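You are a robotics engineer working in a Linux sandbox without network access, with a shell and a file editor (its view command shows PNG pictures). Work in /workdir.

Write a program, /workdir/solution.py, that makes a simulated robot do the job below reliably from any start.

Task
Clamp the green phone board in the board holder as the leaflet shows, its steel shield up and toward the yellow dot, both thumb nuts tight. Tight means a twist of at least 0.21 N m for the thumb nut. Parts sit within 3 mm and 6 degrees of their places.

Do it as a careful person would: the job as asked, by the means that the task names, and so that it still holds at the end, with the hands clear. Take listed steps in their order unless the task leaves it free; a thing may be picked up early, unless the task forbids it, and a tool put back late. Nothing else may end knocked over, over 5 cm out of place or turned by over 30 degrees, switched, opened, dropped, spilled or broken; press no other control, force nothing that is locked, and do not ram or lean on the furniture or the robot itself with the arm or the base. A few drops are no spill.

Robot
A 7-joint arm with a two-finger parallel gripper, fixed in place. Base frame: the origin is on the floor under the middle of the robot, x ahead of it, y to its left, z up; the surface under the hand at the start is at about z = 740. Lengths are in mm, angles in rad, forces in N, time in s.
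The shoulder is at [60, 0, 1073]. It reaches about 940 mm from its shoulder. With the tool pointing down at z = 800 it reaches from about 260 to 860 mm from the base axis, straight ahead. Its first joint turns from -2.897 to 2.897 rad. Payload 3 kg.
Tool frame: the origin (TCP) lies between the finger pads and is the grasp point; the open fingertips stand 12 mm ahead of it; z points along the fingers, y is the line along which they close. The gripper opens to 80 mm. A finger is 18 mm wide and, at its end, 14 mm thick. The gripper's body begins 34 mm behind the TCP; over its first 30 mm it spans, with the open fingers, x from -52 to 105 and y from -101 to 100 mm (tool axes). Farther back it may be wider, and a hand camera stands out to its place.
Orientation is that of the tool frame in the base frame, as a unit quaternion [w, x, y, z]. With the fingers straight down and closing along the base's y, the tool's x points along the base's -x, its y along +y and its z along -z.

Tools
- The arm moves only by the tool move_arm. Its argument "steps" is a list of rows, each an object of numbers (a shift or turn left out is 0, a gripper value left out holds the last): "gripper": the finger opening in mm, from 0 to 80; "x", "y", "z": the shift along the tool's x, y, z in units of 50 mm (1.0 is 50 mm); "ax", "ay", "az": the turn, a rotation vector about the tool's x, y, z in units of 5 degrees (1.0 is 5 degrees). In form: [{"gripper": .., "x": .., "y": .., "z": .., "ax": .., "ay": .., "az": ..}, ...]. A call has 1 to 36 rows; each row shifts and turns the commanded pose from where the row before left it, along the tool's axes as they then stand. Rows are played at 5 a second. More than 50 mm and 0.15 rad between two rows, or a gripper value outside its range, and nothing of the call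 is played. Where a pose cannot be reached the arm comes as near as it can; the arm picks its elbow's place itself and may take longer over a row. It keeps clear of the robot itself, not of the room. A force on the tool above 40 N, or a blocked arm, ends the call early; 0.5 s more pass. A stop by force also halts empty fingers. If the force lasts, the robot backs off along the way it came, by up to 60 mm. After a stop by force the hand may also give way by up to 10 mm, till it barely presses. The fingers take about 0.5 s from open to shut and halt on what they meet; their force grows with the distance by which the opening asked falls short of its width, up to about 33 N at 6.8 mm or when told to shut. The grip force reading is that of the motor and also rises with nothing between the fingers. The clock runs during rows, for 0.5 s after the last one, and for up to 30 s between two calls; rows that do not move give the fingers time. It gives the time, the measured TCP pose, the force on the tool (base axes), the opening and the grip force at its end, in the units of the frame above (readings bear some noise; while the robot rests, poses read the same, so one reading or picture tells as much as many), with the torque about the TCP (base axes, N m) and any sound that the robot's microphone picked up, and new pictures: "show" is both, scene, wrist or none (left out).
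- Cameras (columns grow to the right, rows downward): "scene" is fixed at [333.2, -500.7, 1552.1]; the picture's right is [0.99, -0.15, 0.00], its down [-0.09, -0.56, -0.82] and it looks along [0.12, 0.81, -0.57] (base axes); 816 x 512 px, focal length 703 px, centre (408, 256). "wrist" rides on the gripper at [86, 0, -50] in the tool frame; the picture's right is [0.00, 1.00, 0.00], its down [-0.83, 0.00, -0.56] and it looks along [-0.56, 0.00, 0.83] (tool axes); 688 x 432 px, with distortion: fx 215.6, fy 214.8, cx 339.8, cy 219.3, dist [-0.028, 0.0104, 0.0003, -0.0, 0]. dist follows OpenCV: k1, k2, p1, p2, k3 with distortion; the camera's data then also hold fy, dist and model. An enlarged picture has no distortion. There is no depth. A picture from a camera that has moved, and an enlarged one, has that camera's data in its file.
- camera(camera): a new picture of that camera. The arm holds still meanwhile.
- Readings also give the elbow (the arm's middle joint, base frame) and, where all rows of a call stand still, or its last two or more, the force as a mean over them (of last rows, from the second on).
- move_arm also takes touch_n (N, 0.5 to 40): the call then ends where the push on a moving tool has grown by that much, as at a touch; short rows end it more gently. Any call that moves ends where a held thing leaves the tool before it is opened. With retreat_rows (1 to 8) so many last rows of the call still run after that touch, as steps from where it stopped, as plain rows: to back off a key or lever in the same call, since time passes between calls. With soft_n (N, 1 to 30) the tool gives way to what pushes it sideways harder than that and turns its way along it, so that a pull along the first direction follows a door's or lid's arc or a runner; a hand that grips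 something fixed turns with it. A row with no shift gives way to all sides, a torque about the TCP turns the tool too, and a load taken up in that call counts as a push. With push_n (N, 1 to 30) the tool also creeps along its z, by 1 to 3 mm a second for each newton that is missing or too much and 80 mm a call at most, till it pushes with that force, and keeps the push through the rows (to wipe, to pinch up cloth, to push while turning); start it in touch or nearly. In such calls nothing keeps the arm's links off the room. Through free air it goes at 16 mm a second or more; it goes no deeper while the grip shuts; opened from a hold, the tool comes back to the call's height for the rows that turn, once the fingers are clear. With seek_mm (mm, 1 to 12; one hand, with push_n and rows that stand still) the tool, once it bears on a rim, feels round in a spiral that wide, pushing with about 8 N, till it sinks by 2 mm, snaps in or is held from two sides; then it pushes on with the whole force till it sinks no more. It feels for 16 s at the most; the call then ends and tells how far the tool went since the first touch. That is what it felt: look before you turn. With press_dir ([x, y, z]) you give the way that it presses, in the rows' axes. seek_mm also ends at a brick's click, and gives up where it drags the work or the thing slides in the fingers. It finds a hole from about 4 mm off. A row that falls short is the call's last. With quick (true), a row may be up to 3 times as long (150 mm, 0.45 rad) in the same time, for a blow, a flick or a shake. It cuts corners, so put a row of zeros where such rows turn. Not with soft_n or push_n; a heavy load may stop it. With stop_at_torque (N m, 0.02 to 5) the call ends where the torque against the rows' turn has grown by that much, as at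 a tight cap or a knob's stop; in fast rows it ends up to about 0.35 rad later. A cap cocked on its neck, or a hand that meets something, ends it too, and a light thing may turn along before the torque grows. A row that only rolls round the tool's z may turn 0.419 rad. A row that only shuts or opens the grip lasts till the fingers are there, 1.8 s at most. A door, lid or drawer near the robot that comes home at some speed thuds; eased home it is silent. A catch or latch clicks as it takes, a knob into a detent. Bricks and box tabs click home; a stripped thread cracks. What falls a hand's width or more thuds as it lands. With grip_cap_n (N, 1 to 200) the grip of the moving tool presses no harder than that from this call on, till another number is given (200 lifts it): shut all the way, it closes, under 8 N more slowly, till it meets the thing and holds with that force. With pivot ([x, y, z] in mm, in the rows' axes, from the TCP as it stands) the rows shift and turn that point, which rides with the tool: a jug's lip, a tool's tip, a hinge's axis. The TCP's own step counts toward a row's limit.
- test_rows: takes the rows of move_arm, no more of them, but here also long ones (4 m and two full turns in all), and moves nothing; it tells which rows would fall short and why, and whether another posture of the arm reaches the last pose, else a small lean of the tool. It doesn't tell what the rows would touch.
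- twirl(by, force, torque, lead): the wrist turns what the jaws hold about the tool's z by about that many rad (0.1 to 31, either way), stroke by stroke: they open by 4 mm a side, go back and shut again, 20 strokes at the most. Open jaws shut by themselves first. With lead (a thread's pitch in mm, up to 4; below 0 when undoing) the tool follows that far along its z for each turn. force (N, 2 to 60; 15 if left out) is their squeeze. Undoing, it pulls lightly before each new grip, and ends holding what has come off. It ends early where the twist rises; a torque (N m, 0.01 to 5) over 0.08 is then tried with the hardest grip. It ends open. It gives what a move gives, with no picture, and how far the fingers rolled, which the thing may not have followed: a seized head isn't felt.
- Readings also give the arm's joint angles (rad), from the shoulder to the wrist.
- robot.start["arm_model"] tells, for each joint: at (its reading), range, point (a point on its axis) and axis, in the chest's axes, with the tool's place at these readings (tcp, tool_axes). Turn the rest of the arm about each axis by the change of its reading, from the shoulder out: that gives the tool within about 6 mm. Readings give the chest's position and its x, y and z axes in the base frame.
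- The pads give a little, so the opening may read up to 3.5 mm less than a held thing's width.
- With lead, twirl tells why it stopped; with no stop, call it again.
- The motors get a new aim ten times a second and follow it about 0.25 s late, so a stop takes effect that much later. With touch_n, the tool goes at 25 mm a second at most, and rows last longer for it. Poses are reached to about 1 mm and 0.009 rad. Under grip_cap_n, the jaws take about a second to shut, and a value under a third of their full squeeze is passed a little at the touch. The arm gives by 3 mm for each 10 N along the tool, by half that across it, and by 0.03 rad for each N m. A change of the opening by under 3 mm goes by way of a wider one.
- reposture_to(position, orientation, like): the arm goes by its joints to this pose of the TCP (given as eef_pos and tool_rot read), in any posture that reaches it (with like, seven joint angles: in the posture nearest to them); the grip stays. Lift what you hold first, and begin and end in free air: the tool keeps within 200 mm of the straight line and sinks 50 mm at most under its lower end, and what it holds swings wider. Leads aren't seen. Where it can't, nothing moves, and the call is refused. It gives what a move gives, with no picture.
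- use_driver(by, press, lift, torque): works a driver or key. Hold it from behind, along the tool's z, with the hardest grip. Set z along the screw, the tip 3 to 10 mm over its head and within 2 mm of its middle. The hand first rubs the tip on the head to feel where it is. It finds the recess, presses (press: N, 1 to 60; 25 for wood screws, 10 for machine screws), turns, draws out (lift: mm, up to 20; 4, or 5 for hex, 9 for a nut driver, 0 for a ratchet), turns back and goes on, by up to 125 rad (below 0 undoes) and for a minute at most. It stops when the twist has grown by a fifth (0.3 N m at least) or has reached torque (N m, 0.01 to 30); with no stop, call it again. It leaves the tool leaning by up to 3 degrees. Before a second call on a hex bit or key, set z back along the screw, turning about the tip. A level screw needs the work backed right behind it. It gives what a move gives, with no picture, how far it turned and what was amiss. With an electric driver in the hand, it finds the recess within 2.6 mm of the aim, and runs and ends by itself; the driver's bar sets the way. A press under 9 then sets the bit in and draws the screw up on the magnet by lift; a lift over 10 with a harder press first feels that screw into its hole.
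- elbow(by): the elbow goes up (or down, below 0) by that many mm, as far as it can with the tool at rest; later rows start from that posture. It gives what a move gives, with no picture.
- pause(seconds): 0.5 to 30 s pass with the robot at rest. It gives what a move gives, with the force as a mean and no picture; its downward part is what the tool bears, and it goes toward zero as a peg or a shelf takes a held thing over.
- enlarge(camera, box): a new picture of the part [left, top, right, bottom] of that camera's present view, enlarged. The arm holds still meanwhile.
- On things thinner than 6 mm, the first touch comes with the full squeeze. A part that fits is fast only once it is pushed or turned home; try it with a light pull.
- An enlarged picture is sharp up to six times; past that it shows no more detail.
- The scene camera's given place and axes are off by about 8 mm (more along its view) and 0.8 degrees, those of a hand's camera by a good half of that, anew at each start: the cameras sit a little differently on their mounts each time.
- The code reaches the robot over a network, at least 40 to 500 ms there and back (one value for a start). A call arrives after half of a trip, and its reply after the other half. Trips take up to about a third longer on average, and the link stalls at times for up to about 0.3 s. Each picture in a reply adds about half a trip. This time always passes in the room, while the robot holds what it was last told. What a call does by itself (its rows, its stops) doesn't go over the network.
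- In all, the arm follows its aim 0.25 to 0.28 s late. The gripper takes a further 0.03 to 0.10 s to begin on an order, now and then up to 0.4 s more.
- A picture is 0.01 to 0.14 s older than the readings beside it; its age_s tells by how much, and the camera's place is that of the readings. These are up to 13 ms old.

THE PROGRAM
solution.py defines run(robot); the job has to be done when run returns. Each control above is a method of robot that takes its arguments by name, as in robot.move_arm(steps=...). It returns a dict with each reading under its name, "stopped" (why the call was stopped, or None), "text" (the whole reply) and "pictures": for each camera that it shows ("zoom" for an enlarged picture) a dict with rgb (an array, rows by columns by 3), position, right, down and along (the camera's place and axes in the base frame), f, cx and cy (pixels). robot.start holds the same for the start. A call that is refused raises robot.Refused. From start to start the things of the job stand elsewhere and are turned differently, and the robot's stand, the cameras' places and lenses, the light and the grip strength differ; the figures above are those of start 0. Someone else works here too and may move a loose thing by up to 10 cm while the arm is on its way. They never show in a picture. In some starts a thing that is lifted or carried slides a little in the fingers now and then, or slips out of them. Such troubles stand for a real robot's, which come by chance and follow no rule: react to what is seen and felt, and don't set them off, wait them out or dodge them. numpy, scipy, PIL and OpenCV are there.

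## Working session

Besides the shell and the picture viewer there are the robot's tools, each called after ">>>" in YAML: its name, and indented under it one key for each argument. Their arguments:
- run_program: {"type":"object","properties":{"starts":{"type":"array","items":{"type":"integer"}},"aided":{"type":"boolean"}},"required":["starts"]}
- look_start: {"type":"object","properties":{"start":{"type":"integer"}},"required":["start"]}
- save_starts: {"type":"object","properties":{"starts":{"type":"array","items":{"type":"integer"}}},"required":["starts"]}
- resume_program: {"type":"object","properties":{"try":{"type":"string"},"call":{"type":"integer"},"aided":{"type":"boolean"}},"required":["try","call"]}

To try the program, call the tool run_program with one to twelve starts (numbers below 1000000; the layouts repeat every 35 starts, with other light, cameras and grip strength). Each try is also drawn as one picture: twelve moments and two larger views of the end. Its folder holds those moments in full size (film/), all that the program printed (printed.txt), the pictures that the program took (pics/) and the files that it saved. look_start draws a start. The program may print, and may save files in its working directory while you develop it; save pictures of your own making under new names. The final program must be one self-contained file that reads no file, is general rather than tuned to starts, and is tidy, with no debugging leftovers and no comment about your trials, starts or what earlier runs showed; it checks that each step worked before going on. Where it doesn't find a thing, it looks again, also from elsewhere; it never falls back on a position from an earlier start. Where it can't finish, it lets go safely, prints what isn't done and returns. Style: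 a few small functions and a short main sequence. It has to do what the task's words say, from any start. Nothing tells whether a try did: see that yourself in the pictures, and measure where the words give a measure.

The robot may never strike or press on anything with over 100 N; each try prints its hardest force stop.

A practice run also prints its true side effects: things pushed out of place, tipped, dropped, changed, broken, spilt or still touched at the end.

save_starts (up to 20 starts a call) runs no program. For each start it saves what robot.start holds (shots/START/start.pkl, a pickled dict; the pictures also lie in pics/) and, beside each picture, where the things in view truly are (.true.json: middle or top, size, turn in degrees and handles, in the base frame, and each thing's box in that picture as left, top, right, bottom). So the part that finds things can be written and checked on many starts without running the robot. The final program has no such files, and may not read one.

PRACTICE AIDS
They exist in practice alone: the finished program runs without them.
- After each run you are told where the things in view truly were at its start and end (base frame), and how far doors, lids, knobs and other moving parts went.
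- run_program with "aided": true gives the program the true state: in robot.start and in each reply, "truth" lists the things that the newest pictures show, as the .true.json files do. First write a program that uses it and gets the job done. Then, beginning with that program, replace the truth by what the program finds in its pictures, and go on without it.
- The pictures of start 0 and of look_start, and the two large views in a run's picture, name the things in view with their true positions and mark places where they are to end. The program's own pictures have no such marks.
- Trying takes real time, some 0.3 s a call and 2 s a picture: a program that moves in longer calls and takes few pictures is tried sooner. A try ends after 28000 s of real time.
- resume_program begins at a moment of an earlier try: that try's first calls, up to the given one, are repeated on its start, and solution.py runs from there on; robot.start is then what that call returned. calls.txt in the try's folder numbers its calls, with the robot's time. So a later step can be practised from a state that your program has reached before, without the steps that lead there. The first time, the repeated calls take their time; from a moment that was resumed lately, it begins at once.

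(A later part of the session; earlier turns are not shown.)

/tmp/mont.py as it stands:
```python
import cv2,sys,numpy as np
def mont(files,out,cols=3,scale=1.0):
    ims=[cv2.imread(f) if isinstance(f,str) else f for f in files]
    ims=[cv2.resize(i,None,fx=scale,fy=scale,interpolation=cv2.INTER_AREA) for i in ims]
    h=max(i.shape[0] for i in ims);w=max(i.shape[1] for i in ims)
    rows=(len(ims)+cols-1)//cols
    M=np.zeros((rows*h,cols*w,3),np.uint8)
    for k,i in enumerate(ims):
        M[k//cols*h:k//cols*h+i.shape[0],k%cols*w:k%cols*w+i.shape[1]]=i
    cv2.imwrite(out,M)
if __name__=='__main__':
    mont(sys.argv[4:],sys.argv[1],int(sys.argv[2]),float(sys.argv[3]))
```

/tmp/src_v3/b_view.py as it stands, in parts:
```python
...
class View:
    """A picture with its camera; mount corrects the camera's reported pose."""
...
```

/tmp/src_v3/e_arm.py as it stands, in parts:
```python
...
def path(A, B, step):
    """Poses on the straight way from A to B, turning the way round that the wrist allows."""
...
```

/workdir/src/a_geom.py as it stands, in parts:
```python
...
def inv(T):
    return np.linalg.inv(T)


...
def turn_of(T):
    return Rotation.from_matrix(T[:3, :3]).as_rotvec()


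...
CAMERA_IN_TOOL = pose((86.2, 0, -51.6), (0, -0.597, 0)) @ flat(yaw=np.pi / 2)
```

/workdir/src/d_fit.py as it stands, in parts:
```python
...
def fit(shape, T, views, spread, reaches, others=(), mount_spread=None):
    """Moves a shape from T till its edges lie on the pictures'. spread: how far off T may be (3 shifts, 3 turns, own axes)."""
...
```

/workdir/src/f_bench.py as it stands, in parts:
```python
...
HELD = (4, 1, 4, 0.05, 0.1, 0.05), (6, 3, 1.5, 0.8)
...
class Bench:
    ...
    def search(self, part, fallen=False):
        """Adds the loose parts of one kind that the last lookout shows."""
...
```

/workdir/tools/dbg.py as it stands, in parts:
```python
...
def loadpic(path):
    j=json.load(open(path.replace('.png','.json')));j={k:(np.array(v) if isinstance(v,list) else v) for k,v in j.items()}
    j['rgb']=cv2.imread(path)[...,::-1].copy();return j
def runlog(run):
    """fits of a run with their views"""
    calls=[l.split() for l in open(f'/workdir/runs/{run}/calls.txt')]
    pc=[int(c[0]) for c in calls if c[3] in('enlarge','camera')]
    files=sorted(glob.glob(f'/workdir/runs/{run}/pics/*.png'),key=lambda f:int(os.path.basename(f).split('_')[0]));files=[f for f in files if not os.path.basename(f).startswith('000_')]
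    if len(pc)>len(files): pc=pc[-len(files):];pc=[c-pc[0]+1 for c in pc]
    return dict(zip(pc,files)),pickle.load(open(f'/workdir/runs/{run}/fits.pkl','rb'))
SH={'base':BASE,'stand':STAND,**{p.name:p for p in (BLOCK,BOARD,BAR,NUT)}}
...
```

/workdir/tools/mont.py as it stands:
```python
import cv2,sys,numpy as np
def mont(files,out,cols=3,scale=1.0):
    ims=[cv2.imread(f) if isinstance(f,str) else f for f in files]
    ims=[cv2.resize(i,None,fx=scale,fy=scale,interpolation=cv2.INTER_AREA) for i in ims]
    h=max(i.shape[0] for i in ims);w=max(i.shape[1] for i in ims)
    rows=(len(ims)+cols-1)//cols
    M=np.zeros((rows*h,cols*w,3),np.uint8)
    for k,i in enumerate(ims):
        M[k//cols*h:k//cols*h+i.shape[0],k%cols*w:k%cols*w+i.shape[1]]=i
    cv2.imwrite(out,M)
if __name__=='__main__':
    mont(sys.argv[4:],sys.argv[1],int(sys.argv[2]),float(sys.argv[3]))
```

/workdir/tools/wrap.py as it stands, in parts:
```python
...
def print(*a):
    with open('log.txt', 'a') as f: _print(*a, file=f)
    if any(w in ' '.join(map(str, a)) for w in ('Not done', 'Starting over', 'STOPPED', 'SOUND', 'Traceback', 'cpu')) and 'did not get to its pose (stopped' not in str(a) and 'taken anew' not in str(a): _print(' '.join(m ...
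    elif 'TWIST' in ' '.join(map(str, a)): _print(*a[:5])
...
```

View /tmp/n.png

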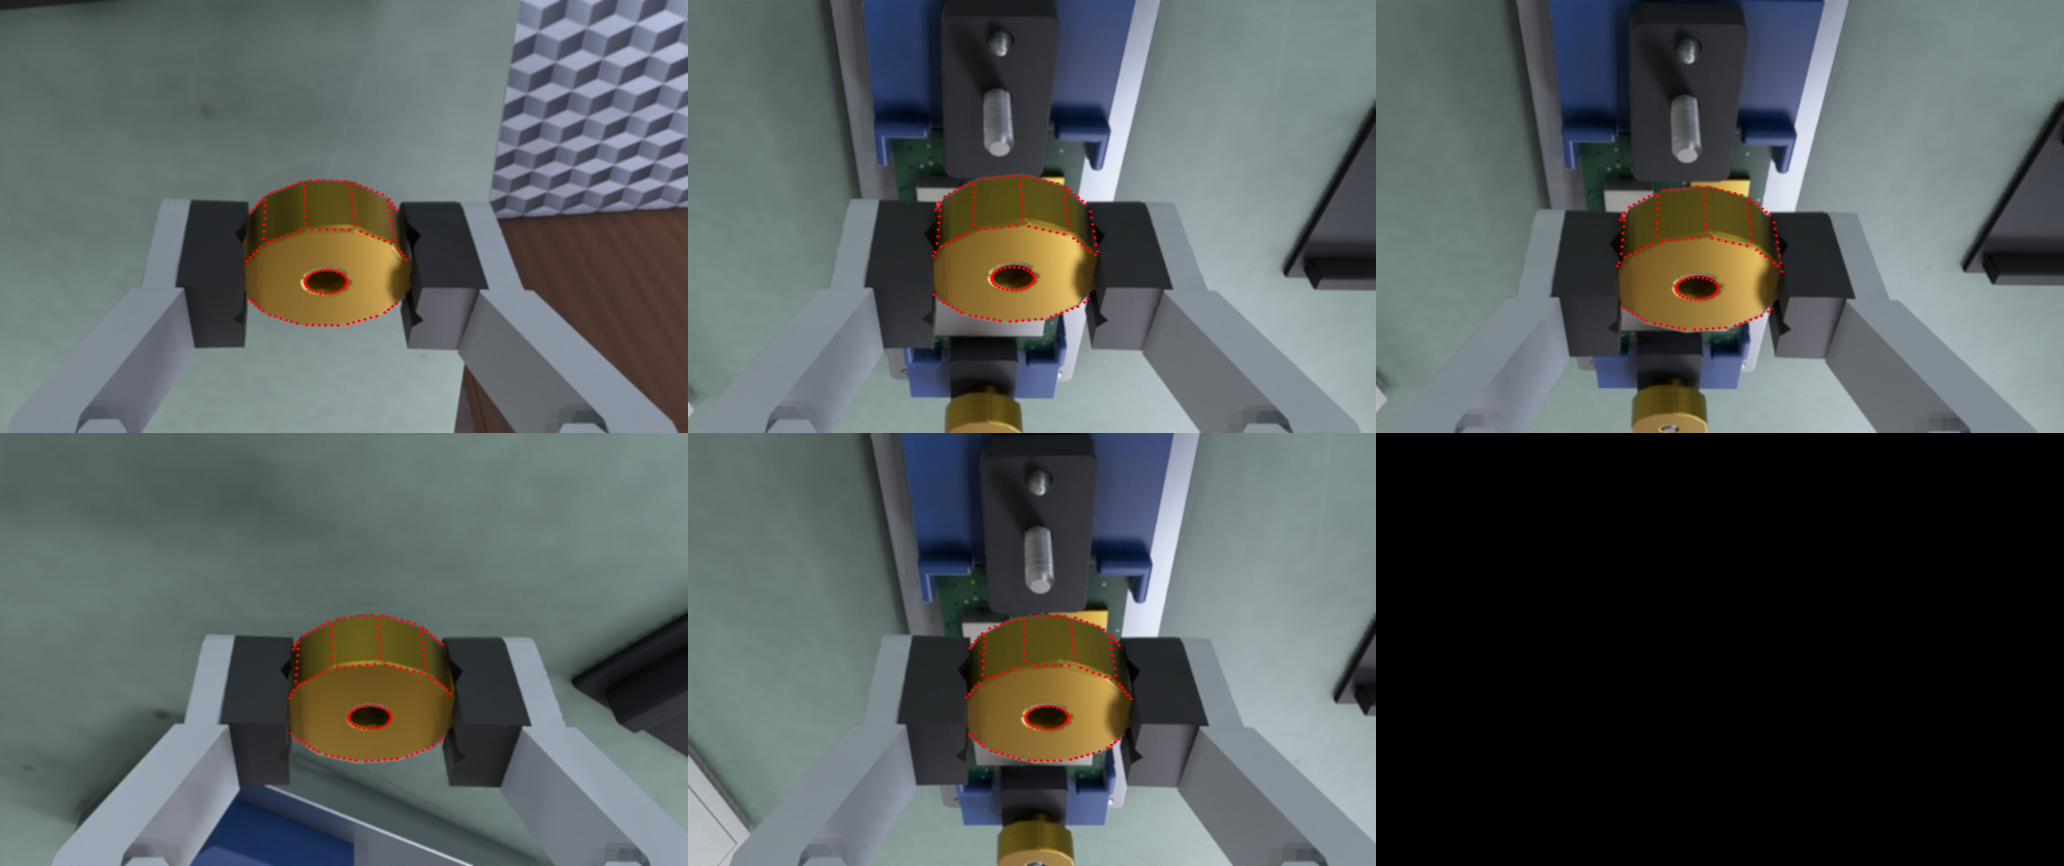

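```bash
cd /workdir; cat > /tmp/st.py <<'EOF'
import glob,re,numpy as np
from scipy.spatial.transform import Rotation as R
np.set_printoptions(precision=1,suppress=True,linewidth=200)
def P(v):
    T=np.eye(4);T[:3,:3]=R.from_euler('ZYX',v[3:],degrees=True).as_matrix();T[:3,3]=v[:3];return T
first={};later={};big=[];feeds=[]
for f in sorted(glob.glob('/workdir/runs/019*/log.txt')+glob.glob('/workdir/runs/02[0135]*/log.txt')):
    part=None;n=0
    for l in open(f):
        m=re.search(r'survey (\w+ \w+)',l)
        if m: part=m[1];n=0
        m=re.search(r'hold \[(.*?)\] change \[(.*?)\] q=(\S+)',l)
        if m:
            H=P(np.array(m[1].split(),float));C=P(np.array(m[2].split(),float))
            new=np.linalg.inv(H);old=new@np.linalg.inv(C)
            d=np.r_[(new-old)[:3,3],np.degrees(R.from_matrix(new[:3,:3]@old[:3,:3].T).as_rotvec())]
            (later if n else first).setdefault(part,[]).append(d)
            if abs(d[:3]).max()>1.8 or abs(d[3:]).max()>4: big.append((f.split('/')[3],l[:5],part,n,d,m[3]))
            n+=1
for name,D in (('first',first),('later',later)):
    for p,v in D.items(): v=np.array(v);print(name,p,len(v),'median',np.median(v,0).round(2),'mad',(1.48*np.median(abs(v-np.median(v,0)),0)).round(2))
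for b in big:print(*b)
EOF
sed -i 's/precision=1/precision=2/' /tmp/st.py; python /tmp/st.py
```

```text
first jaw block 104 median [-0.12  0.22 -0.12  0.03 -0.02 -0.  ] mad [0.27 0.5  0.27 0.17 0.13 0.15]
first phone board 55 median [-0.08  0.23 -0.18 -0.06 -0.03 -0.04] mad [0.22 0.47 0.22 0.34 0.21 0.17]
first clamp bar 122 median [ 0.02  0.12 -0.18  0.07  0.05 -0.05] mad [0.33 0.49 0.27 0.21 0.16 0.15]
first thumb nut 99 median [ 0.02  0.18 -0.22 -0.01  0.37  0.09] mad [0.52 0.48 0.28 0.36 0.72 1.06]
later jaw block 102 median [ 0.01 -0.    0.01 -0.01 -0.03  0.01] mad [0.04 0.02 0.03 0.09 0.1  0.04]
later phone board 49 median [-0.03  0.01  0.02 -0.06 -0.02 -0.02] mad [0.07 0.03 0.04 0.16 0.04 0.03]
later clamp bar 106 median [ 0.01  0.    0.01 -0.03 -0.   -0.  ] mad [0.18 0.04 0.13 0.17 0.16 0.07]
later thumb nut 96 median [ 0.15 -0.01 -0.07  0.11 -0.1  -0.01] mad [0.3  0.12 0.22 0.45 0.81 0.6 ]
019_start40 [ 52  jaw block 0 [-0.16 -0.12  5.24 -0.11 -1.5   0.19] 0.91/0.96
019_start40 [113  phone board 1 [-0.35 -0.06  2.58  0.06  3.54  0.12] 0.81/0.76
019_start41 [125  clamp bar 1 [-0.13  0.05  2.32 -0.25  0.51 -0.32] 0.91/0.94
019_start41 [288  thumb nut 1 [ 0.08  0.17  2.31 -0.81 -0.31  2.65] 0.72/0.96
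019_start42 [ 99  phone board 0 [-1.81  1.25 -0.39  0.39 -0.45 -0.22] 0.86/0.81
019_start42 [197  thumb nut 0 [ 0.51  0.43 -0.28  1.27 -0.12 -5.26] 0.75/0.88
020_start40 [ 43  jaw block 1 [-0.22 -0.11  6.35  0.43 -0.71  0.25] 0.94/0.99
020_start40 [ 70  jaw block 0 [-0.55  0.33  2.02  0.16 -0.02 -0.11] 0.92/0.98
020_start45 [225  clamp bar 0 [ 4.22 -0.36  0.74 -0.44  0.08 -2.39] 0.95/0.93
020_start47 [ 64  jaw block 2 [ 0.06 -0.02  3.66  0.    0.1   0.02] 0.95/0.98
020_start48 [ 95  jaw block 1 [ 0.02  0.03  2.94 -0.05 -0.2  -0.14] 0.94/0.98
020_start51 [130  clamp bar 1 [-0.71 -0.05  5.47  0.02 -7.83 -0.26] 0.95/0.92
020_start51 [155  clamp bar 0 [ 5.6  -0.29  2.25  0.65  0.63 -1.96] 0.95/0.95
020_start51 [294  thumb nut 1 [-0.18 -0.18  0.55  0.73 -0.31 -4.18] 0.72/0.98
020_start70 [181  clamp bar 1 [-1.33  0.1   4.3  -0.57  0.6  -0.16] 0.86/0.98
020_start71 [104  phone board 1 [ 0.27 -0.07  4.13  4.77  0.57 -0.82] 0.82/0.77
020_start71 [172  clamp bar 0 [-2.68 -1.41  0.49  0.19  0.18 -0.82] 0.98/0.86
021_start72 [298  thumb nut 0 [-0.39  0.74  3.79  0.18 -0.59  5.48] 0.82/0.93
021_start78 [ 42  jaw block 1 [ 0.01  0.02  6.47 -0.67 -0.51  0.13] 0.92/0.99
021_start78 [183  clamp bar 1 [ 2.13  0.28 -1.59 -0.27  0.74  0.25] 0.80/0.91
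021_start78 [193  clamp bar 2 [-2.23 -0.32  0.43  0.31  1.93 -0.41] 0.88/0.96
021_start79 [275  thumb nut 0 [ 0.05  0.27 -0.24  0.02  0.3   5.13] 0.79/0.95
021_start80 [139  clamp bar 0 [ 3.29 -0.4   1.04  1.02  0.67 -1.75] 0.97/0.96
021_start86 [ 83  jaw block 0 [ 0.52  0.18 10.22  0.05  0.01  0.16] 0.89/0.98
021_start86 [144  clamp bar 0 [ 2.77  1.21  0.36 -0.95 -0.19  0.37] 0.92/0.93
023_start105 [250  thumb nut 1 [ 0.35  0.1  -0.26 -0.5  -0.42  4.13] 0.73/0.96
023_start106 [157  clamp bar 1 [ 0.63 -0.02  2.9   0.25 -0.94 -0.05] 0.95/0.97
023_start106 [246  thumb nut 0 [-0.36  0.18 -0.4   0.67  1.81  5.45] 0.84/0.98
023_start106 [248  thumb nut 1 [0.98 0.36 1.14 1.08 4.31 6.07] 0.79/0.97
023_start114 [216  clamp bar 0 [ 2.73  0.09  0.96 -0.01 -0.22  0.44] 0.94/0.95
023_start118 [165  clamp bar 1 [-0.05 -0.03  2.73  0.35 -0.88  0.04] 0.95/0.98
023_start75 [161  clamp bar 2 [-2.18 -0.2   1.26  0.86 -0.79  0.27] 0.90/0.99
023_start87 [ 57  jaw block 1 [-0.06  0.05  2.42 -0.39 -0.26 -0.1 ] 0.90/0.99
023_start87 [ 85  jaw block 1 [-0.08  0.    4.48 -0.11 -1.4  -0.15] 0.93/0.99
023_start87 [117  phone board 1 [ 0.3  -0.02  4.66 -0.81 -0.47 -0.02] 0.90/0.85
025_start24 [104  phone board 0 [ 1.36  0.59 -1.5  -4.67  0.61 -0.69] 0.81/0.76
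025_start24 [257  thumb nut 0 [ 0.82  1.2  -2.01 -0.59 -2.21 -0.4 ] 0.74/0.94
```

```bash
cd /workdir; export OMP_NUM_THREADS=1 OPENBLAS_NUM_THREADS=1; cat > /tmp/h.py <<'EOF'
exec(open('/workdir/tools/dbg.py').read())
from multiprocessing import Pool
def one(run):
    files,log=runlog(run);out=[];seen=set()
    for e in log:
        if e['call'] in seen or e['name'] in('base','stand'): continue
        seen.add(e['call'])
        if tuple(e['reaches'])!=HELD[1] or abs(np.linalg.norm(e['spread'][:3])-np.linalg.norm(HELD[0][:3]))>.01: continue
        v=View(loadpic(files[e['call']]),e['r'][-1],e['opening']);H=v.reported@inv(CAMERA_IN_TOOL);row=[]
        for sp0 in (HELD[0],(0.5,1,4,.05,.1,.05),(0.25,1,4,.03,.05,.05),(0.12,1,4,.02,.03,.05)):
            sp=np.sqrt(np.reshape(sp0,(2,3))**2@(inv(H)@e['T'])[:3,:3]**2).ravel()
            f=fit(SH[e['name']],e['T'],[v],sp,HELD[1]);d=(inv(H)@f.T-inv(H)@e['T'])[:3,3]
            row.append((d[0],d[2],np.degrees(turn_of(inv(H)@f.T@inv(e['T'])@H))[1],min(f.outline,f.circles)))
        out.append((run,e['call'],e['name'],np.array(row)))
    return out
runs=[os.path.basename(r) for r in sorted(glob.glob('/workdir/runs/02[0135]_*'))]
with Pool(2) as P: R=sum(P.map(one,runs),[])
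for n in ('jaw block','phone board','clamp bar','thumb nut'):
    A=np.array([r[3] for r in R if r[2]==n]);print(n,len(A))
    for k in range(4): print('  ',k,'x rms',np.sqrt((A[:,k,0]**2).mean()).round(2),'x>1',(abs(A[:,k,0])>1).sum(),'lean rms',np.sqrt((A[:,k,2]**2).mean()).round(2),'match',A[:,k,3].mean().round(3),'<.68',(A[:,k,3]<.68).sum())
for r in R:
    if abs(r[3][:,0]).max()>1.3: print(r[0],r[1],r[2],r[3].round(2).tolist())
EOF
time python /tmp/h.py
```

```text
jaw block 156
   0 x rms 0.29 x>1 2 lean rms 0.57 match 0.901 <.68 1
   1 x rms 0.26 x>1 1 lean rms 0.69 match 0.901 <.68 1
   2 x rms 0.22 x>1 0 lean rms 0.38 match 0.901 <.68 1
   3 x rms 0.16 x>1 0 lean rms 0.38 match 0.897 <.68 1
phone board 78
   0 x rms 0.26 x>1 1 lean rms 0.21 match 0.796 <.68 0
   1 x rms 0.25 x>1 1 lean rms 0.2 match 0.796 <.68 0
   2 x rms 0.23 x>1 1 lean rms 0.2 match 0.796 <.68 0
   3 x rms 0.19 x>1 1 lean rms 0.2 match 0.794 <.68 0
clamp bar 155
   0 x rms 0.88 x>1 15 lean rms 1.0 match 0.904 <.68 2
   1 x rms 0.77 x>1 8 lean rms 0.98 match 0.903 <.68 2
   2 x rms 0.75 x>1 8 lean rms 0.9 match 0.902 <.68 2
   3 x rms 0.73 x>1 8 lean rms 0.73 match 0.9 <.68 2
thumb nut 151
   0 x rms 0.5 x>1 6 lean rms 0.89 match 0.777 <.68 1
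   1 x rms 0.31 x>1 2 lean rms 0.86 match 0.776 <.68 2
   2 x rms 0.3 x>1 2 lean rms 0.81 match 0.776 <.68 2
   3 x rms 0.3 x>1 2 lean rms 0.76 match 0.774 <.68 2
020_start45 225 clamp bar [[4.22, 0.74, 0.08, 0.93], [4.13, 0.8, -0.01, 0.93], [4.11, 0.81, -0.02, 0.93], [4.1, 0.81, -0.03, 0.93]]
020_start48 180 clamp bar [[-1.99, -3.72, 4.85, 0.19], [-0.1, -5.51, 4.41, 0.2], [0.02, -6.93, 1.62, 0.19], [-0.0, -7.51, 0.5, 0.19]]
020_start51 155 clamp bar [[5.6, 2.25, 0.63, 0.95], [5.53, 2.29, 0.54, 0.95], [5.52, 2.3, 0.53, 0.95], [5.5, 2.3, 0.5, 0.95]]
020_start52 285 thumb nut [[1.45, 0.46, -0.73, 0.71], [1.39, 0.48, -0.79, 0.71], [1.47, 0.43, -0.82, 0.71], [1.51, 0.44, -0.66, 0.71]]
020_start70 181 clamp bar [[-1.33, 4.3, 0.6, 0.86], [-1.13, 4.17, 0.74, 0.85], [-1.26, 4.26, 0.66, 0.86], [-1.41, 4.37, 0.53, 0.86]]
020_start71 172 clamp bar [[-2.68, 0.49, 0.17, 0.86], [-2.63, 0.46, 0.18, 0.86], [-2.63, 0.46, 0.18, 0.86], [-2.63, 0.46, 0.18, 0.86]]
021_start78 183 clamp bar [[2.14, -1.59, 0.74, 0.8], [-0.05, 0.04, -0.1, 0.82], [-0.05, 0.04, -0.1, 0.82], [-0.05, 0.04, -0.1, 0.83]]
021_start78 193 clamp bar [[-2.22, 0.43, 1.93, 0.88], [-1.8, 0.39, 2.68, 0.86], [-1.85, 0.25, 2.23, 0.84], [-1.33, -0.21, 2.26, 0.81]]
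021_start80 139 clamp bar [[3.29, 1.04, 0.66, 0.96], [3.2, 1.1, 0.58, 0.96], [3.19, 1.11, 0.57, 0.96], [3.18, 1.11, 0.56, 0.96]]
021_start86 83 jaw block [[-1.3, 1.66, 5.53, 0.18], [-0.37, 1.7, 7.3, 0.18], [0.02, -2.25, 1.32, 0.25], [-0.01, -2.45, 0.76, 0.25]]
021_start86 144 clamp bar [[2.76, 0.36, -0.18, 0.92], [2.73, 0.38, -0.22, 0.92], [2.73, 0.38, -0.22, 0.92], [2.74, 0.38, -0.21, 0.92]]
023_start113 67 jaw block [[1.31, -0.22, -0.02, 0.92], [1.23, -0.16, -0.15, 0.92], [0.7, 0.19, -0.6, 0.85], [0.11, 0.61, -0.86, 0.77]]
023_start114 216 clamp bar [[2.74, 0.96, -0.22, 0.94], [2.69, 0.99, -0.28, 0.94], [2.7, 0.98, -0.27, 0.94], [2.7, 0.98, -0.26, 0.94]]
023_start75 154 clamp bar [[1.44, -0.8, 0.38, 0.86], [-0.01, 0.05, -0.12, 0.85], [0.01, 0.03, -0.11, 0.85], [0.0, 0.04, -0.11, 0.85]]
023_start75 161 clamp bar [[-2.18, 1.26, -0.78, 0.9], [-0.46, 0.24, -0.16, 0.82], [-0.12, 0.04, -0.04, 0.8], [-0.03, -0.02, -0.0, 0.79]]
023_start87 191 clamp bar [[-1.33, 0.62, -0.92, 0.94], [-0.6, 0.11, -0.47, 0.93], [-0.22, -0.14, -0.27, 0.91], [-0.02, -0.26, -0.24, 0.89]]
023_start87 217 thumb nut [[1.67, 0.22, -2.5, 0.71], [1.29, 0.4, -2.78, 0.76], [1.62, 0.26, -2.44, 0.71], [1.74, 0.25, -2.12, 0.71]]
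025_start24 104 phone board [[1.36, -1.51, 0.61, 0.76], [1.31, -1.49, 0.6, 0.75], [1.3, -1.48, 0.6, 0.75], [1.29, -1.48, 0.6, 0.75]]
real	0m47.482s
user	1m29.991s
sys	0m0.664s
```

```bash
cd /workdir; ls; ls src tools; wc -l src/*; cat tools/build.sh; cat tools/sub.py
```

```text
pics
runs
shots
solution.py
src
start0
tools
view
src:
a_geom.py
b_view.py
c_shape.py
c_things.py
d_fit.py
e_arm.py
f_bench.py
g_plan.py
h_hand.py
i_nut.py

tools:
ba0.py
boards.pkl
boards2.pkl
build.sh
bundle.pkl
bundle.py
bundle2.pkl
bundle2.py
cal6.pkl
cal6.py
cal7.py
dbg.py
e1.py
e2.py
e3.py
e4.py
e5.py
e6.py
e_res.py
ends.py
exp.sh
flip0.py
layouts.pkl
lg.sh
mkres.py
mont.py
mot.py
plan_far.py
plan_stats.py
reco.py
rect0.py
seated.py
stand.py
stand2.py
sub.py
t1.py
t2.py
t3.py
t4.py
t5.py
t6.py
wrap.py
   70 src/a_geom.py
   85 src/b_view.py
  102 src/c_shape.py
   62 src/c_things.py
  121 src/d_fit.py
  126 src/e_arm.py
  202 src/f_bench.py
   95 src/g_plan.py
  124 src/h_hand.py
  100 src/i_nut.py
 1087 total
#!/bin/sh
cd /workdir; cat src/*.py > solution.py; [ "$1" = dev ] && cat tools/wrap.py >> solution.py; python -c "import solution" && wc -l solution.py; rm -rf __pycache__
def sub(p,*pairs):
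    p='/workdir/'+p;s=open(p).read()
    for a,b in pairs:
        assert s.count(a)==1,(p,a,s.count(a))
        s=s.replace(a,b)
    open(p,'w').write(s)
```

```bash
cd /workdir; cat src/e_arm.py src/f_bench.py
```

```text
# ---------------------------------------------------------------- the arm

class Trouble(Exception):
    """A step did not work out."""


def hand_pose(position, heading, pitch=0.0, roll=0.0):
    """The tool pointing down, its camera looking along heading; a pitch above zero swings the fingers toward the camera."""
    return flat(*position, heading) @ pose(turn=(0, np.pi, 0)) @ pose(turn=(0, pitch, 0)) @ pose(turn=(roll, 0, 0))


def bearing(point):
    return np.arctan2(*(point[:2] - SHOULDER[:2])[::-1])


def wrist_turn(T):
    """How far the last joint stands from the middle of its range."""
    return (yaw_of(T) - bearing(apply(T, (0, 0, -207))) - np.pi / 4) % (2 * np.pi) - np.pi


def reachable(T, spare=0.0):
    x, y, z = apply(inv(T), SHOULDER)
    outward = T[:2, 2] @ unit(T[:2, 3] - SHOULDER[:2])
    return 300 < np.hypot(z + 207, np.hypot(x, y) - 88) < 715 - spare and abs(wrist_turn(T)) < 2.68 and abs(outward) < 0.65


def within_reach(T):
    """The pose, drawn toward the robot as far as the arm needs."""
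    for _ in range(30):
        if not reachable(T, 10):
            T = pose(apply(flat(yaw=bearing(T[:3, 3])), (-10, 0, 0))) @ T
    return T


def path(A, B, step):
    """Poses on the straight way from A to B, turning the way round that the wrist allows."""
    swing = wrist_turn(B) - wrist_turn(A) + bearing(apply(B, (0, 0, -207))) - bearing(apply(A, (0, 0, -207)))
    lean = turn_of(inv(flat(yaw=swing) @ A) @ B)
    count = int(max(apart(A, B) / step, (abs(swing) + np.linalg.norm(lean)) / 0.135)) + 1
    poses = []
    for t in np.linspace(0, 1, count + 1):
        poses.append(flat(yaw=t * swing) @ A @ pose(turn=t * lean))
        poses[-1][:3, 3] = (1 - t) * A[:3, 3] + t * B[:3, 3]
    return poses


def rows_along(poses):
    steps = [inv(a) @ b for a, b in zip(poses, poses[1:])]
    return [dict(zip(("x", "y", "z", "ax", "ay", "az"), map(float, (*s[:3, 3] / 50, *np.degrees(turn_of(s)) / 5)))) for s in steps]


class Arm:
    """The robot's calls in terms of tool poses, reckoned in the frame of the hand camera's readings."""

    def __init__(self, robot):
        self.robot, self.mount, self.offset, self.held = robot, np.eye(4), np.zeros(3), None
        self.note(robot.start)

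    def note(self, reply):
        w, x, y, z = reply["tool_rot"]
        self.reply, self.opening = reply, reply["gripper_width"]
        self.T = pose(reply["eef_pos"] + self.offset, Rotation.from_quat((x, y, z, w)).as_rotvec())
        return reply["stopped"]

    def play(self, rows, **options):
        """Plays rows of any number; returns why they were stopped, or None."""
        for first in range(0, len(rows), 36):
            if self.note(self.robot.move_arm(steps=rows[first:first + 36], **options)):
                return self.reply["stopped"]
        return None

    def move(self, *targets):
        poses = [self.T]
        for target in targets:
            poses += path(poses[-1], target, 20 if self.held else 40)[1:] + [target]
        stopped = self.play(rows_along(poses + poses[-1:]))
        if stopped or apart(self.T, targets[-1]) > 8:
            raise Trouble(f"the arm did not get to its pose ({stopped})")

    def settle(self, target):
        """Goes to a pose close by, and corrects till it is met."""
        for _ in range(4):
            self.move(target)
            if apart(self.T, target) < 0.55:
                return

    def feel(self, target, force):
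        """Goes up or down toward the target till something pushes back; returns how far it fell short."""
        way = np.sign(target[2, 3] - self.T[2, 3])
        self.play(rows_along(path(self.T, target, 4)), touch_n=force)
        return way * (target[2, 3] - self.T[2, 3])

    def grip(self, opening):
        for _ in range(3):
            if not self.play([{"gripper": float(opening)}, {"z": 0.0}]):
                return

    def clear(self, T):
        """The pose, raised till the hand and what it holds pass over everything on the holder."""
        load = [Thing(self.held.part, T @ self.held.in_hand)] if self.held else []
        return raised(T, max(0, 64 - lowest(Thing(hand_shape(80), T), *load)))

    def look(self, points=None):
        """A picture from the hand camera, enlarged round the given points if there are any."""
        if points is None:
            picture = self.robot.camera(camera="wrist")["pictures"]["wrist"]
        else:
            lens = View(self.robot.start["pictures"]["wrist"], self.mount)
            lens.reported = self.T @ CAMERA_IN_TOOL
            pixels = np.clip(lens.project(points), 0, lens.size)
            half = max(*(np.ptp(pixels, axis=0) / lens.size / 2 + 0.012), 1 / 12) * lens.size
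            middle = np.clip((pixels.min(0) + pixels.max(0)) / 2, half, lens.size - half)
            frame = np.clip([middle - half, middle + half], 0, lens.size)
            picture = self.robot.enlarge(camera="wrist", box=[int(v) for v in frame.flat])["pictures"]["zoom"]
        view = View(picture, self.mount, round(self.opening))
        self.T = view.reported @ inv(CAMERA_IN_TOOL)
        self.offset = self.T[:3, 3] - self.reply["eef_pos"]
        return view


def viewpoint(point, heading, height, back, pitch=0.0, roll=0.0):
    """The tool pose that puts the camera so high above a point and so far back from it."""
    T = hand_pose(apply(flat(*point, heading), (-back, 0, height)), heading, pitch, roll)
    return T @ pose(-CAMERA_IN_TOOL[:3, 3])


# ---------------------------------------------------------------- finding things

LOOKOUTS = ((0, 0, 0), (130, -30, 0.5), (-130, -30, -0.5), (0, -120, 0.9))    # shift and turn from the base
BASE_VIEWS = ((-1.0, 125, 70, 0, 0), (0.2, 190, 90, 0, 0.3), (1.2, 210, 0, 0.45, 0), (2.1, 125, 70, 0, 0), (3.2, 190, 60, 0, -0.3))
ALL_ROUND = np.radians(range(0, 360, 30))
LYING = (4, 4, 0.01, 1e-4, 1e-4, 0.1), (8, 4, 2, 1)     # spreads and reaches of a fit
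ANYHOW = (5, 5, 5, 0.12, 0.12, 0.1), (8, 4, 2, 1.2)
NEARBY = (3, 3, 3, 0.06, 0.06, 0.06), (6, 3, 1.5, 0.8)
SNUG = (1.5, 1.5, 1.5, 0.03, 0.03, 0.04), (3, 1.5, 0.8)
ON_STUD = (0.3, 0.3, 3, 0.01, 0.01, 0.1), (5, 2.5, 1.2, 0.8)
HELD = (4, 1, 4, 0.05, 0.1, 0.05), (6, 3, 1.5, 0.8)


def around(thing, margin):
    """The corners of a box with a margin round a thing."""
    shape = thing.shape
    return apply(thing.T, shape.corners + margin * np.sign(shape.corners - shape.corners.mean(0)) * [1, 1, 0.3])


def lookout(base, x=0, y=0, turn=0):
    return within_reach(viewpoint(apply(base, (x, y, 0)), yaw_of(base) + np.pi / 2 + turn, 370, 110, 0.26))


def facing_robot(T):
    return T if (T - pose(SHOULDER))[:2, 3] @ T[:2, 1] > 0 else T @ flat(yaw=np.pi)


def find_base(arm):
    """Looks for the holder's plate with the scene camera, and then at each likely place with the hand camera."""
    for _ in range(3):
        top = TopMap(View(arm.robot.camera(camera="scene")["pictures"]["scene"]), SHOULDER, 950, BASE_Z, 4)
        for _, guess in top.rectangles(top.masks["grey"], top.masks["table"], BASE.size[:2], 3, 36):
            arm.move(raised(arm.T, max(0, TABLE_Z + 330 - arm.T[2, 3])), lookout(facing_robot(guess)))
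            near = TopMap(arm.look(), guess[:3, 3], 230, BASE_Z, 2)
            guess = facing_robot(near.rectangles(near.masks["grey"], 1 - near.masks["grey"], BASE.size[:2], 1, 60)[0][1])
            view = arm.look(around(Thing(BASE, guess), 25))
            found = fit_base(guess, [view])
            if found.outline > 0.6 and found.circles > 0.3:
                return found, view
    raise Trouble("the board holder is not to be seen")


def fit_base(T, views):
    return fit(BASE, T, views, (8, 8, 0.01, 1e-5, 1e-5, 0.03), (12, 6, 3, 1.5, 1.2), mount_spread=(3, 3, 9, 0.009, 0.009, 0.009))


def measure_base(arm):
    """Views the plate from all sides: that gives its pose and how the hand camera sits on its mount."""
    for turn in (0, 0.2, -0.2):
        found, view = find_base(arm)
        views, middle = [view], found.T[:3, 3]
        for heading, *stance in BASE_VIEWS:
            arm.mount = found.mount
            arm.move(within_reach(viewpoint(middle, bearing(middle) + heading + turn, *stance)))
            views.append(arm.look(around(Thing(BASE, found.T), 15)))
            found = fit_base(found.T, views)
        arm.mount = found.mount if found.outline > 0.65 else np.eye(4)
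        if found.outline > 0.65:
            return found.T
    raise Trouble("the views of the board holder do not agree")


def find_leaflet(view, base):
    """The leaflet leans back from the straight edge where the table's colour ends behind the holder."""
    top = TopMap(view, base[:3, 3], 420, TABLE_Z, 2)
    strip = np.stack(np.meshgrid(np.arange(-150, 151, 6), np.arange(2, 30, 3), 0), -1).reshape(-1, 3)
    edges = [base @ flat(0, y, -12, turn) for y in range(70, 340, 3) for turn in np.arange(-0.6, 0.61, 0.03)]
    table = functools.partial(top.at, top.masks["table"])
    edge = max(edges, key=lambda T: np.mean(table(apply(T, strip * [1, -1, 1])) - table(apply(T, strip))))
    return Thing(LEAFLET, edge @ pose(turn=(-0.42, 0, 0)))


def find_dot(arm, base):
    """Toward which end of the plate the yellow dot lies: 1 or -1."""
    for shift in LOOKOUTS:
        arm.move(lookout(base, *shift))
        top = TopMap(arm.look(around(Thing(BASE, base), 5)), base[:3, 3], 120, BASE_Z, 1)
        on_plate = apply(inv(base), top.points[top.masks["brass"] > 0])
        on_plate = on_plate[np.all(abs(on_plate[:, :2]) < (60, 37), 1)]
        if len(on_plate) > 25:
            return np.sign(np.median(on_plate[:, 0]))
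    raise Trouble("the yellow dot is not to be seen")


def laid(part, guess, eye, turns, yaws, height=0):
    """A part in each of some turns, resting at a height over the table on the line of sight to a guess."""
    ray, poses = (eye - guess[:3, 3]) / (eye[2] - guess[2, 3]), []
    for turn, yaw in itertools.product(turns, yaws):
        T = flat(*guess[:3, 3], yaw_of(guess) + yaw) @ pose(turn=turn) @ pose(-part.middle)
        poses.append(pose(ray * (height - lowest(Thing(part, T)))) @ T)
    return poses


def recognise(part, guess, view, others, seats):
    """The part's pose near a guess: in a seat, lying or standing on the table, or else tilted or on top of something."""
    eye, level = view.camera[:3, 3], [(0, 0, 0), *part.flips]
    tilts = [*level, (0.3, 0, 0), (-0.3, 0, 0), (0, 0.15, 0), (0, -0.15, 0)]
    seats = [T @ flat(z=height, yaw=height / 17) for T in seats for height in ((0, 3, 6) if part is NUT else (0,))]
    stages = [([T for T in seats if apart(T, guess) < 45], *SNUG)]
    stages += [(laid(part, guess, eye, level, part.lookalikes), *LYING)] * (part is not BOARD)
    stages += [(laid(part, guess, eye, part.sides, ALL_ROUND), *ANYHOW)]
    stages += [(laid(part, guess @ flat(shift), eye, tilts, part.lookalikes, height), *ANYHOW)
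               for height in (0, 12, 25) for shift in (0, 15, -15)]
    return best_fit(part, stages, view, others)


def recognise_fallen(part, guess, view, others):
    """The pose of a part that lies any way up: fits from many turns, then again and again from round the best ones."""
    turns, random = [*part.flips, *part.sides, (0.6, 0, 0), (-0.6, 0, 0), (0, 0.5, 0), (0, -0.5, 0)], np.random.default_rng(0)
    starts = [T for height in (0, 12, 25) for T in laid(part, guess, view.camera[:3, 3], turns, ALL_ROUND, height)]
    for _ in range(4):
        fits = [fit(part, T, [view], *ANYHOW, others) for T in starts]
        fits.sort(key=lambda found: 10 * max(2, sunk(Thing(part, found.T), others)) - found.evidence)
        starts = [found.T @ pose(random.normal(0, 4 * k, 3), random.normal(0, 0.25 * k, 3)) for found in fits[:10] for k in [0] + 7 * [1]]
    return best_fit(part, [(starts, *ANYHOW)], view, others)


class Bench:
    """What is known to stand on the table."""

    def __init__(self, arm):
        self.arm, self.base = arm, measure_base(arm)
        self.seated, self.loose, self.tried, self.stand, self.top = [], [], [], None, None
        arm.move(lookout(self.base))
        self.leaflet = find_leaflet(arm.look(), self.base)
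        dot = find_dot(arm, self.base)
        ends = [self.base @ flat(yaw=turn) for turn in (0, np.pi)]
        self.seats = {BLOCK: [end @ flat(STUD_X - 2) for end in ends],
                      BOARD: [ends[int(dot > 0)] @ flat(z=12.1)],
                      BAR: [end @ flat(STUD_X - 2, 0, 13.7) for end in ends],
                      NUT: [end @ flat(STUD_X, 0, 21.7) for end in ends]}

    def free_seats(self, part):
        return [T for T in self.seats[part] if not any(thing.shape is part and apart(thing.T, T) < 20 for thing in self.seated)]

    def in_seat(self, thing):
        """Whether a part is level at one of its seats; a nut may still stand high on its stud."""
        off = min((inv(seat) @ thing.T for seat in self.seats[thing.shape]), key=lambda T: np.linalg.norm(T[:3, 3]))
        placed = np.hypot(*off[:2, 3]) < 2.5 and tilt_of(off) < 0.07
        return placed and (abs(off[2, 3]) < 12 if thing.shape is NUT else abs(off[2, 3]) < 2.2 and abs(yaw_of(off)) < 0.09)

    def knows(self, part, T, within):
        """Whether a known part of this kind is near the line of sight to a pose."""
        eye = apply(self.arm.T, CAMERA_IN_TOOL[:3, 3])
        known = [thing.T[:3, 3] for thing in self.things() if thing.shape is part]
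        return any(np.linalg.norm(np.cross(point - eye, unit(T[:3, 3] - eye))) < within for point in known)

    def things(self, but=None):
        known = (Thing(BASE, self.base), self.leaflet, self.stand, *self.seated, *self.loose)
        return [thing for thing in known if thing and thing is not but]

    def travel(self, target):
        """Goes up, across and down to a pose; turns the hand over the holder where the straight way nears the leaflet."""
        start, end = self.arm.clear(self.arm.T), self.arm.clear(target)
        room = [gap(Thing(hand_shape(80), T), self.leaflet) if reachable(T) else -99 for T in path(start, end, 25)]
        if min(room) > min(15, room[0] - 2, room[-1] - 2):
            return self.arm.move(start, end, target)
        hub = apply(self.base, (0, -100, max(start[2, 3], end[2, 3]) - BASE_Z))
        self.arm.move(start, *(pose(hub, turn_of(T)) for T in (start, end)), end, target)

    def search(self, part, fallen=False):
        """Adds the loose parts of one kind that the last lookout shows."""
        mask, seats = self.top.masks[part.colour], self.free_seats(part)
        missing = len(seats)
        for score, guess in self.top.rectangles(mask, 1 - mask, part.size[:2], 6, 1 if part is NUT else 24):
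            if missing and score > (0.25 if fallen else 0.45) and not self.knows(part, guess, 0.75 * part.size[1]):
                view = self.arm.look(around(Thing(part, guess), 25))
                T = recognise_fallen(part, guess, view, self.things()) if fallen else recognise(part, guess, view, self.things(), seats)
                if T is not None and not self.knows(part, T, 12):
                    self.loose.append(Thing(part, T))
                    missing -= 1

    def search_stand(self):
        """The stand on which the board lies, and which it may hide for the most part."""
        black = self.top.masks["black"]
        for _, guess in self.top.rectangles(np.maximum(black, 0.6 * self.top.masks["green"]), 1 - black, STAND.size[:2], 3):
            view = self.arm.look(around(Thing(STAND, guess), 25))
            starts = [flat(*guess[:2, 3], TABLE_Z, yaw_of(guess)) @ flat(x, y) for x in (-7, 0, 7) for y in (-7, 0, 7)]
            found = max((fit(STAND, T, [view], *LYING, self.things()) for T in starts), key=lambda found: found.evidence)
            if found.outline > 0.45:
                return Thing(STAND, found.T)
        return None

    def survey(self, wanted, first):
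        """Finds the loose parts afresh, from one lookout after another till there are some of the wanted kind; returns these."""
        for fallen, shift in itertools.product((False, True), np.roll(LOOKOUTS, -first, 0)):
            self.travel(lookout(self.base, *shift))
            self.arm.grip(80)
            self.top, self.loose = TopMap(self.arm.look(), apply(self.base, (0, -40, 0)), 450, TABLE_Z + 10, 2), []
            before_leaflet = apply(inv(self.leaflet.T), self.top.points)[..., 1] < 0
            self.top.masks = {name: mask * before_leaflet for name, mask in self.top.masks.items()}
            for part in self.seats:
                self.search(part)
            if fallen:
                self.search(wanted, fallen)
            self.stand = self.stand or self.search_stand()
            found = [thing for thing in self.loose if thing.shape is wanted]
            if found:
                break
        return found
```

```bash
cd /workdir; cat src/h_hand.py src/i_nut.py
```

```text
# ---------------------------------------------------------------- handling parts

def inspect(bench, thing, snug=False):
    """The thing as a close look shows it, with the hand above it."""
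    part, view, others = thing.shape, bench.arm.look(around(thing, 12)), bench.things(but=thing)
    stages = [([T for T in bench.free_seats(part) if apart(T, thing.T) < 6] + [thing.T] * snug, *SNUG)]
    if tilt_of(thing.T) < 0.03 and abs(lowest(thing)) < 1.5:
        stages.append(([flat(*thing.T[:2, 3], TABLE_Z, yaw_of(thing.T))], *LYING))
    T = best_fit(part, stages + [([thing.T], *NEARBY)], view, others)
    if T is None:
        T = recognise(part, flat(*apply(thing.T, part.middle), yaw_of(thing.T)), view, others, [])
    if T is None:
        raise Trouble(f"the {part.name} is not seen where it should be")
    return Thing(part, T)


def rank(bench, thing):
    """Low for the part to take first: one that lies on the holder, one far out while there is still room, or the easiest."""
    return best_grasp(bench, thing)[0] - 20 * lowest(thing) - max(0, np.linalg.norm(thing.T[:2, 3] - SHOULDER[:2]) - 780)


def approach(bench, found):
    """Brings the hand above one of the parts found: (thing, grasp)."""
    arm, thing = bench.arm, min(found, key=lambda thing: rank(bench, thing))
    bench.loose = [other for other in bench.loose if other is not thing]
    for _ in range(3):
        grasp, place = best_grasp(bench, thing)[1], thing.T[:3, 3]
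        above = raised(grasp.hand_for(thing), 55) if grasp else within_reach(hand_pose(place + (0, 0, 90), bearing(place) + 2))
        if alike(arm.T, above, 15):
            break
        bench.travel(above)
        thing = inspect(bench, thing)
    return thing, grasp


def check_hold(arm):
    """Sees how the part really sits between the pads."""
    part, in_hand = arm.held.part, arm.held.in_hand
    view = arm.look(around(Thing(part, arm.T @ in_hand), 15))
    slid = [arm.T @ pose((x, 0, z), (0, lean, 0)) @ in_hand for x in (-7, 0, 7) for z in (-7, 0, 7) for lean in (-0.2, 0, 0.2)]
    T = best_fit(part, [(starts, *HELD) for starts in ([arm.T @ in_hand], slid)], view, [], arm.T)
    if T is None:
        raise Trouble(f"the {part.name} has shifted in the fingers")
    arm.held = arm.held._replace(in_hand=inv(arm.T) @ T)
    return arm.held


def pick(bench, thing, grasp):
    if grasp is None:
        raise Trouble(f"the hand cannot get at the {thing.shape.name}")
    arm, goal = bench.arm, grasp.hand_for(thing)
    bench.tried.append(goal)
    arm.grip(grasp.opening)
    arm.settle(raised(goal, 22))
    if arm.feel(goal, 4) > 2.5:
        raise Trouble(f"the fingers met something beside the {thing.shape.name}")
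    if apart(arm.T, goal) > 0.8:
        arm.move(goal)
    arm.grip(0)
    grasp = grasp._replace(in_hand=inv(arm.T) @ goal @ grasp.in_hand)
    if not grasp.width - 6 < arm.opening < grasp.width + 2.5 or arm.feel(raised(arm.T, 25), 14) > 5 or arm.reply["stopped"]:
        raise Trouble(f"the {thing.shape.name} did not come along")
    arm.held = grasp
    check_hold(arm)
    bench.tried.pop()


def feed(arm, goal, slack):
    """Lowers the hand to a pose, giving way sideways where the part rubs; tells whether it got within slack of it."""
    for force in (5, 8, 11, 11):
        short = arm.feel(raised(goal, -1.5), force) - 1.5
        if short < slack - 2 or not arm.reply["stopped"]:
            break
        goal = flat(*np.clip(0.15 * np.array(arm.reply["force"][:2]), -1, 1)) @ goal
    return short < slack


def release(arm):
    """Opens the fingers a little and lifts them off."""
    arm.held = None
    arm.grip(min(80, round(arm.opening + 6.5)))
    arm.move(raised(arm.T, 40))


def let_go(arm):
    """Lowers whatever the fingers hold till it rests, and lifts the hand clear."""
    if arm.opening > 5 and arm.reply["finger_force"] > 10:
        arm.feel(raised(arm.T, -lowest(Thing(hand_shape(round(arm.opening)), arm.T))), 2.5)
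        release(arm)
    arm.held = None
    arm.move(arm.clear(arm.T))


def put_aside(bench):
    """Empties the hand, if it can where the part is easy to take anew."""
    arm, grasp = bench.arm, bench.arm.held
    try:
        if grasp and arm.opening > 5:
            cost, place = best_place(bench.things(), grasp, spare_places(bench, grasp))
            if cost < np.inf:
                bench.travel(grasp.hand_at(raised(place, 20)))
    finally:
        let_go(arm)


def put_in(bench):
    """Lines the held part up over a free seat and feeds it down; returns it as it is then seen."""
    arm, grasp, part = bench.arm, bench.arm.held, bench.arm.held.part
    for _ in range(4):
        cost, seat = best_place(bench.things(), grasp, open_seats(bench, part))
        if cost == np.inf:
            break
        over = raised(seat, BASE_Z + part.entry + 2 - seat[2, 3])
        bench.travel(grasp.hand_at(raised(over, 14)))
        grasp = check_hold(arm)
        if best_place(bench.things(), grasp, [(0, seat)])[0] < np.inf:
            arm.settle(grasp.hand_at(over))
            if feed(arm, grasp.hand_at(seat), 11.5 if part is NUT else 3):
                thing = Thing(part, arm.T @ grasp.in_hand)
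                release(arm)
                return inspect(bench, thing, snug=True)
    raise Trouble(f"the {part.name} has to be taken anew")


# ---------------------------------------------------------------- tightening

TWIST_AIM, TWIST_LEAST = 0.32, 0.24     # N m; both above the 0.21 asked for


def hand_at_nut(seat, height, turn=0.0):
    """The hand round a nut that stands so high over its seat, the wrist so far from the middle of its range."""
    return hand_pose(apply(seat, (0, 0, height + 17)), bearing(seat[:3, 3]) + np.pi / 4 + turn)


def nut_height(bench, seat, guess):
    """Lifts the open hand off a nut and sees how high this still stands over its seat."""
    bench.arm.grip(42)
    bench.travel(hand_at_nut(seat, guess + 30))
    view = bench.arm.look(around(Thing(NUT, raised(seat, guess)), 12))
    stages = [([seat @ flat(z=height, yaw=turn) for turn in NUT.lookalikes], *ON_STUD) for height in (guess, 0, 6)]
    T = best_fit(NUT, stages, view, [Thing(BASE, bench.base)])
    if T is None:
        raise Trouble("a thumb nut is not seen on its stud")
    return T[2, 3] - seat[2, 3]


def final_twist(arm):
    """Turns the nut on in small steps with the hardest grip; returns the highest mean twist of three steps in a row."""
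    arm.grip(0)
    twists, highest = [0.0, 0.0], 0.0
    while len(twists) < 24 and highest < TWIST_AIM:
        arm.play([{"az": 1.0}])
        twists.append(arm.reply["ft_torque"][2])
        highest = max(highest, np.mean(twists[-3:]))
    return highest


def tighten(bench, nut):
    """Runs a nut down its stud and twists it; tells whether it is then down and tight."""
    arm, seat = bench.arm, min(bench.seats[NUT], key=lambda T: apart(T, nut.T))
    height, snug = nut_height(bench, seat, nut.T[2, 3] - seat[2, 3]), False
    for _ in range(12):
        arm.settle(hand_at_nut(seat, height, 0.9 * snug))
        if snug:
            snug, twist = False, final_twist(arm)
        else:
            stopped = arm.note(arm.robot.twirl(by=14, force=15, torque=0.2, lead=1))
            height = max(0, height - arm.reply["fingers rolled"] / (2 * np.pi))
            snug, twist = bool(stopped) or height == 0, 0
        height = nut_height(bench, seat, height)
        if twist > TWIST_LEAST and height < 1.5:
            return True
    return False


# ---------------------------------------------------------------- the job

ORDER = (BLOCK, BLOCK, BOARD, BAR, BAR, NUT, NUT)


def install(bench, part):
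    """Puts one more part of a kind into the holder, starting over where a step goes wrong; tells whether it is fast."""
    for attempt in range(12):
        try:
            put_aside(bench)
            found = bench.survey(part, attempt // 2)
            if not found:
                break
            thing, grasp = approach(bench, found)
            if not bench.in_seat(thing):
                pick(bench, thing, grasp)
                thing = put_in(bench)
            if bench.in_seat(thing):
                fast = part is not NUT or tighten(bench, thing)
                bench.seated.append(thing)
                return fast
        except Trouble as trouble:
            print("Starting over:", trouble)
    raise Trouble(f"a {part.name} is not in its place")


def check_board(bench):
    """A last look, from above: the board has to be where it was put."""
    board = next(thing for thing in bench.seated if thing.shape is BOARD)
    bench.travel(hand_pose(apply(board.T, (0, 0, 80)), yaw_of(bench.base) + np.pi / 2))
    if not bench.in_seat(inspect(bench, board, snug=True)):
        raise Trouble("the phone board has left its place")


def run(robot):
    arm, undone = Arm(robot), list(ORDER)
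    try:
        bench = Bench(arm)
        for part in ORDER:
            if install(bench, part):
                undone.remove(part)
        check_board(bench)
        bench.travel(lookout(bench.base))
    except (Trouble, robot.Refused) as trouble:
        print("Not done:", trouble)
        with contextlib.suppress(Trouble, robot.Refused):
            let_go(arm)
    if undone:
        print("Not done: still loose are", ", ".join(part.name for part in undone))
```

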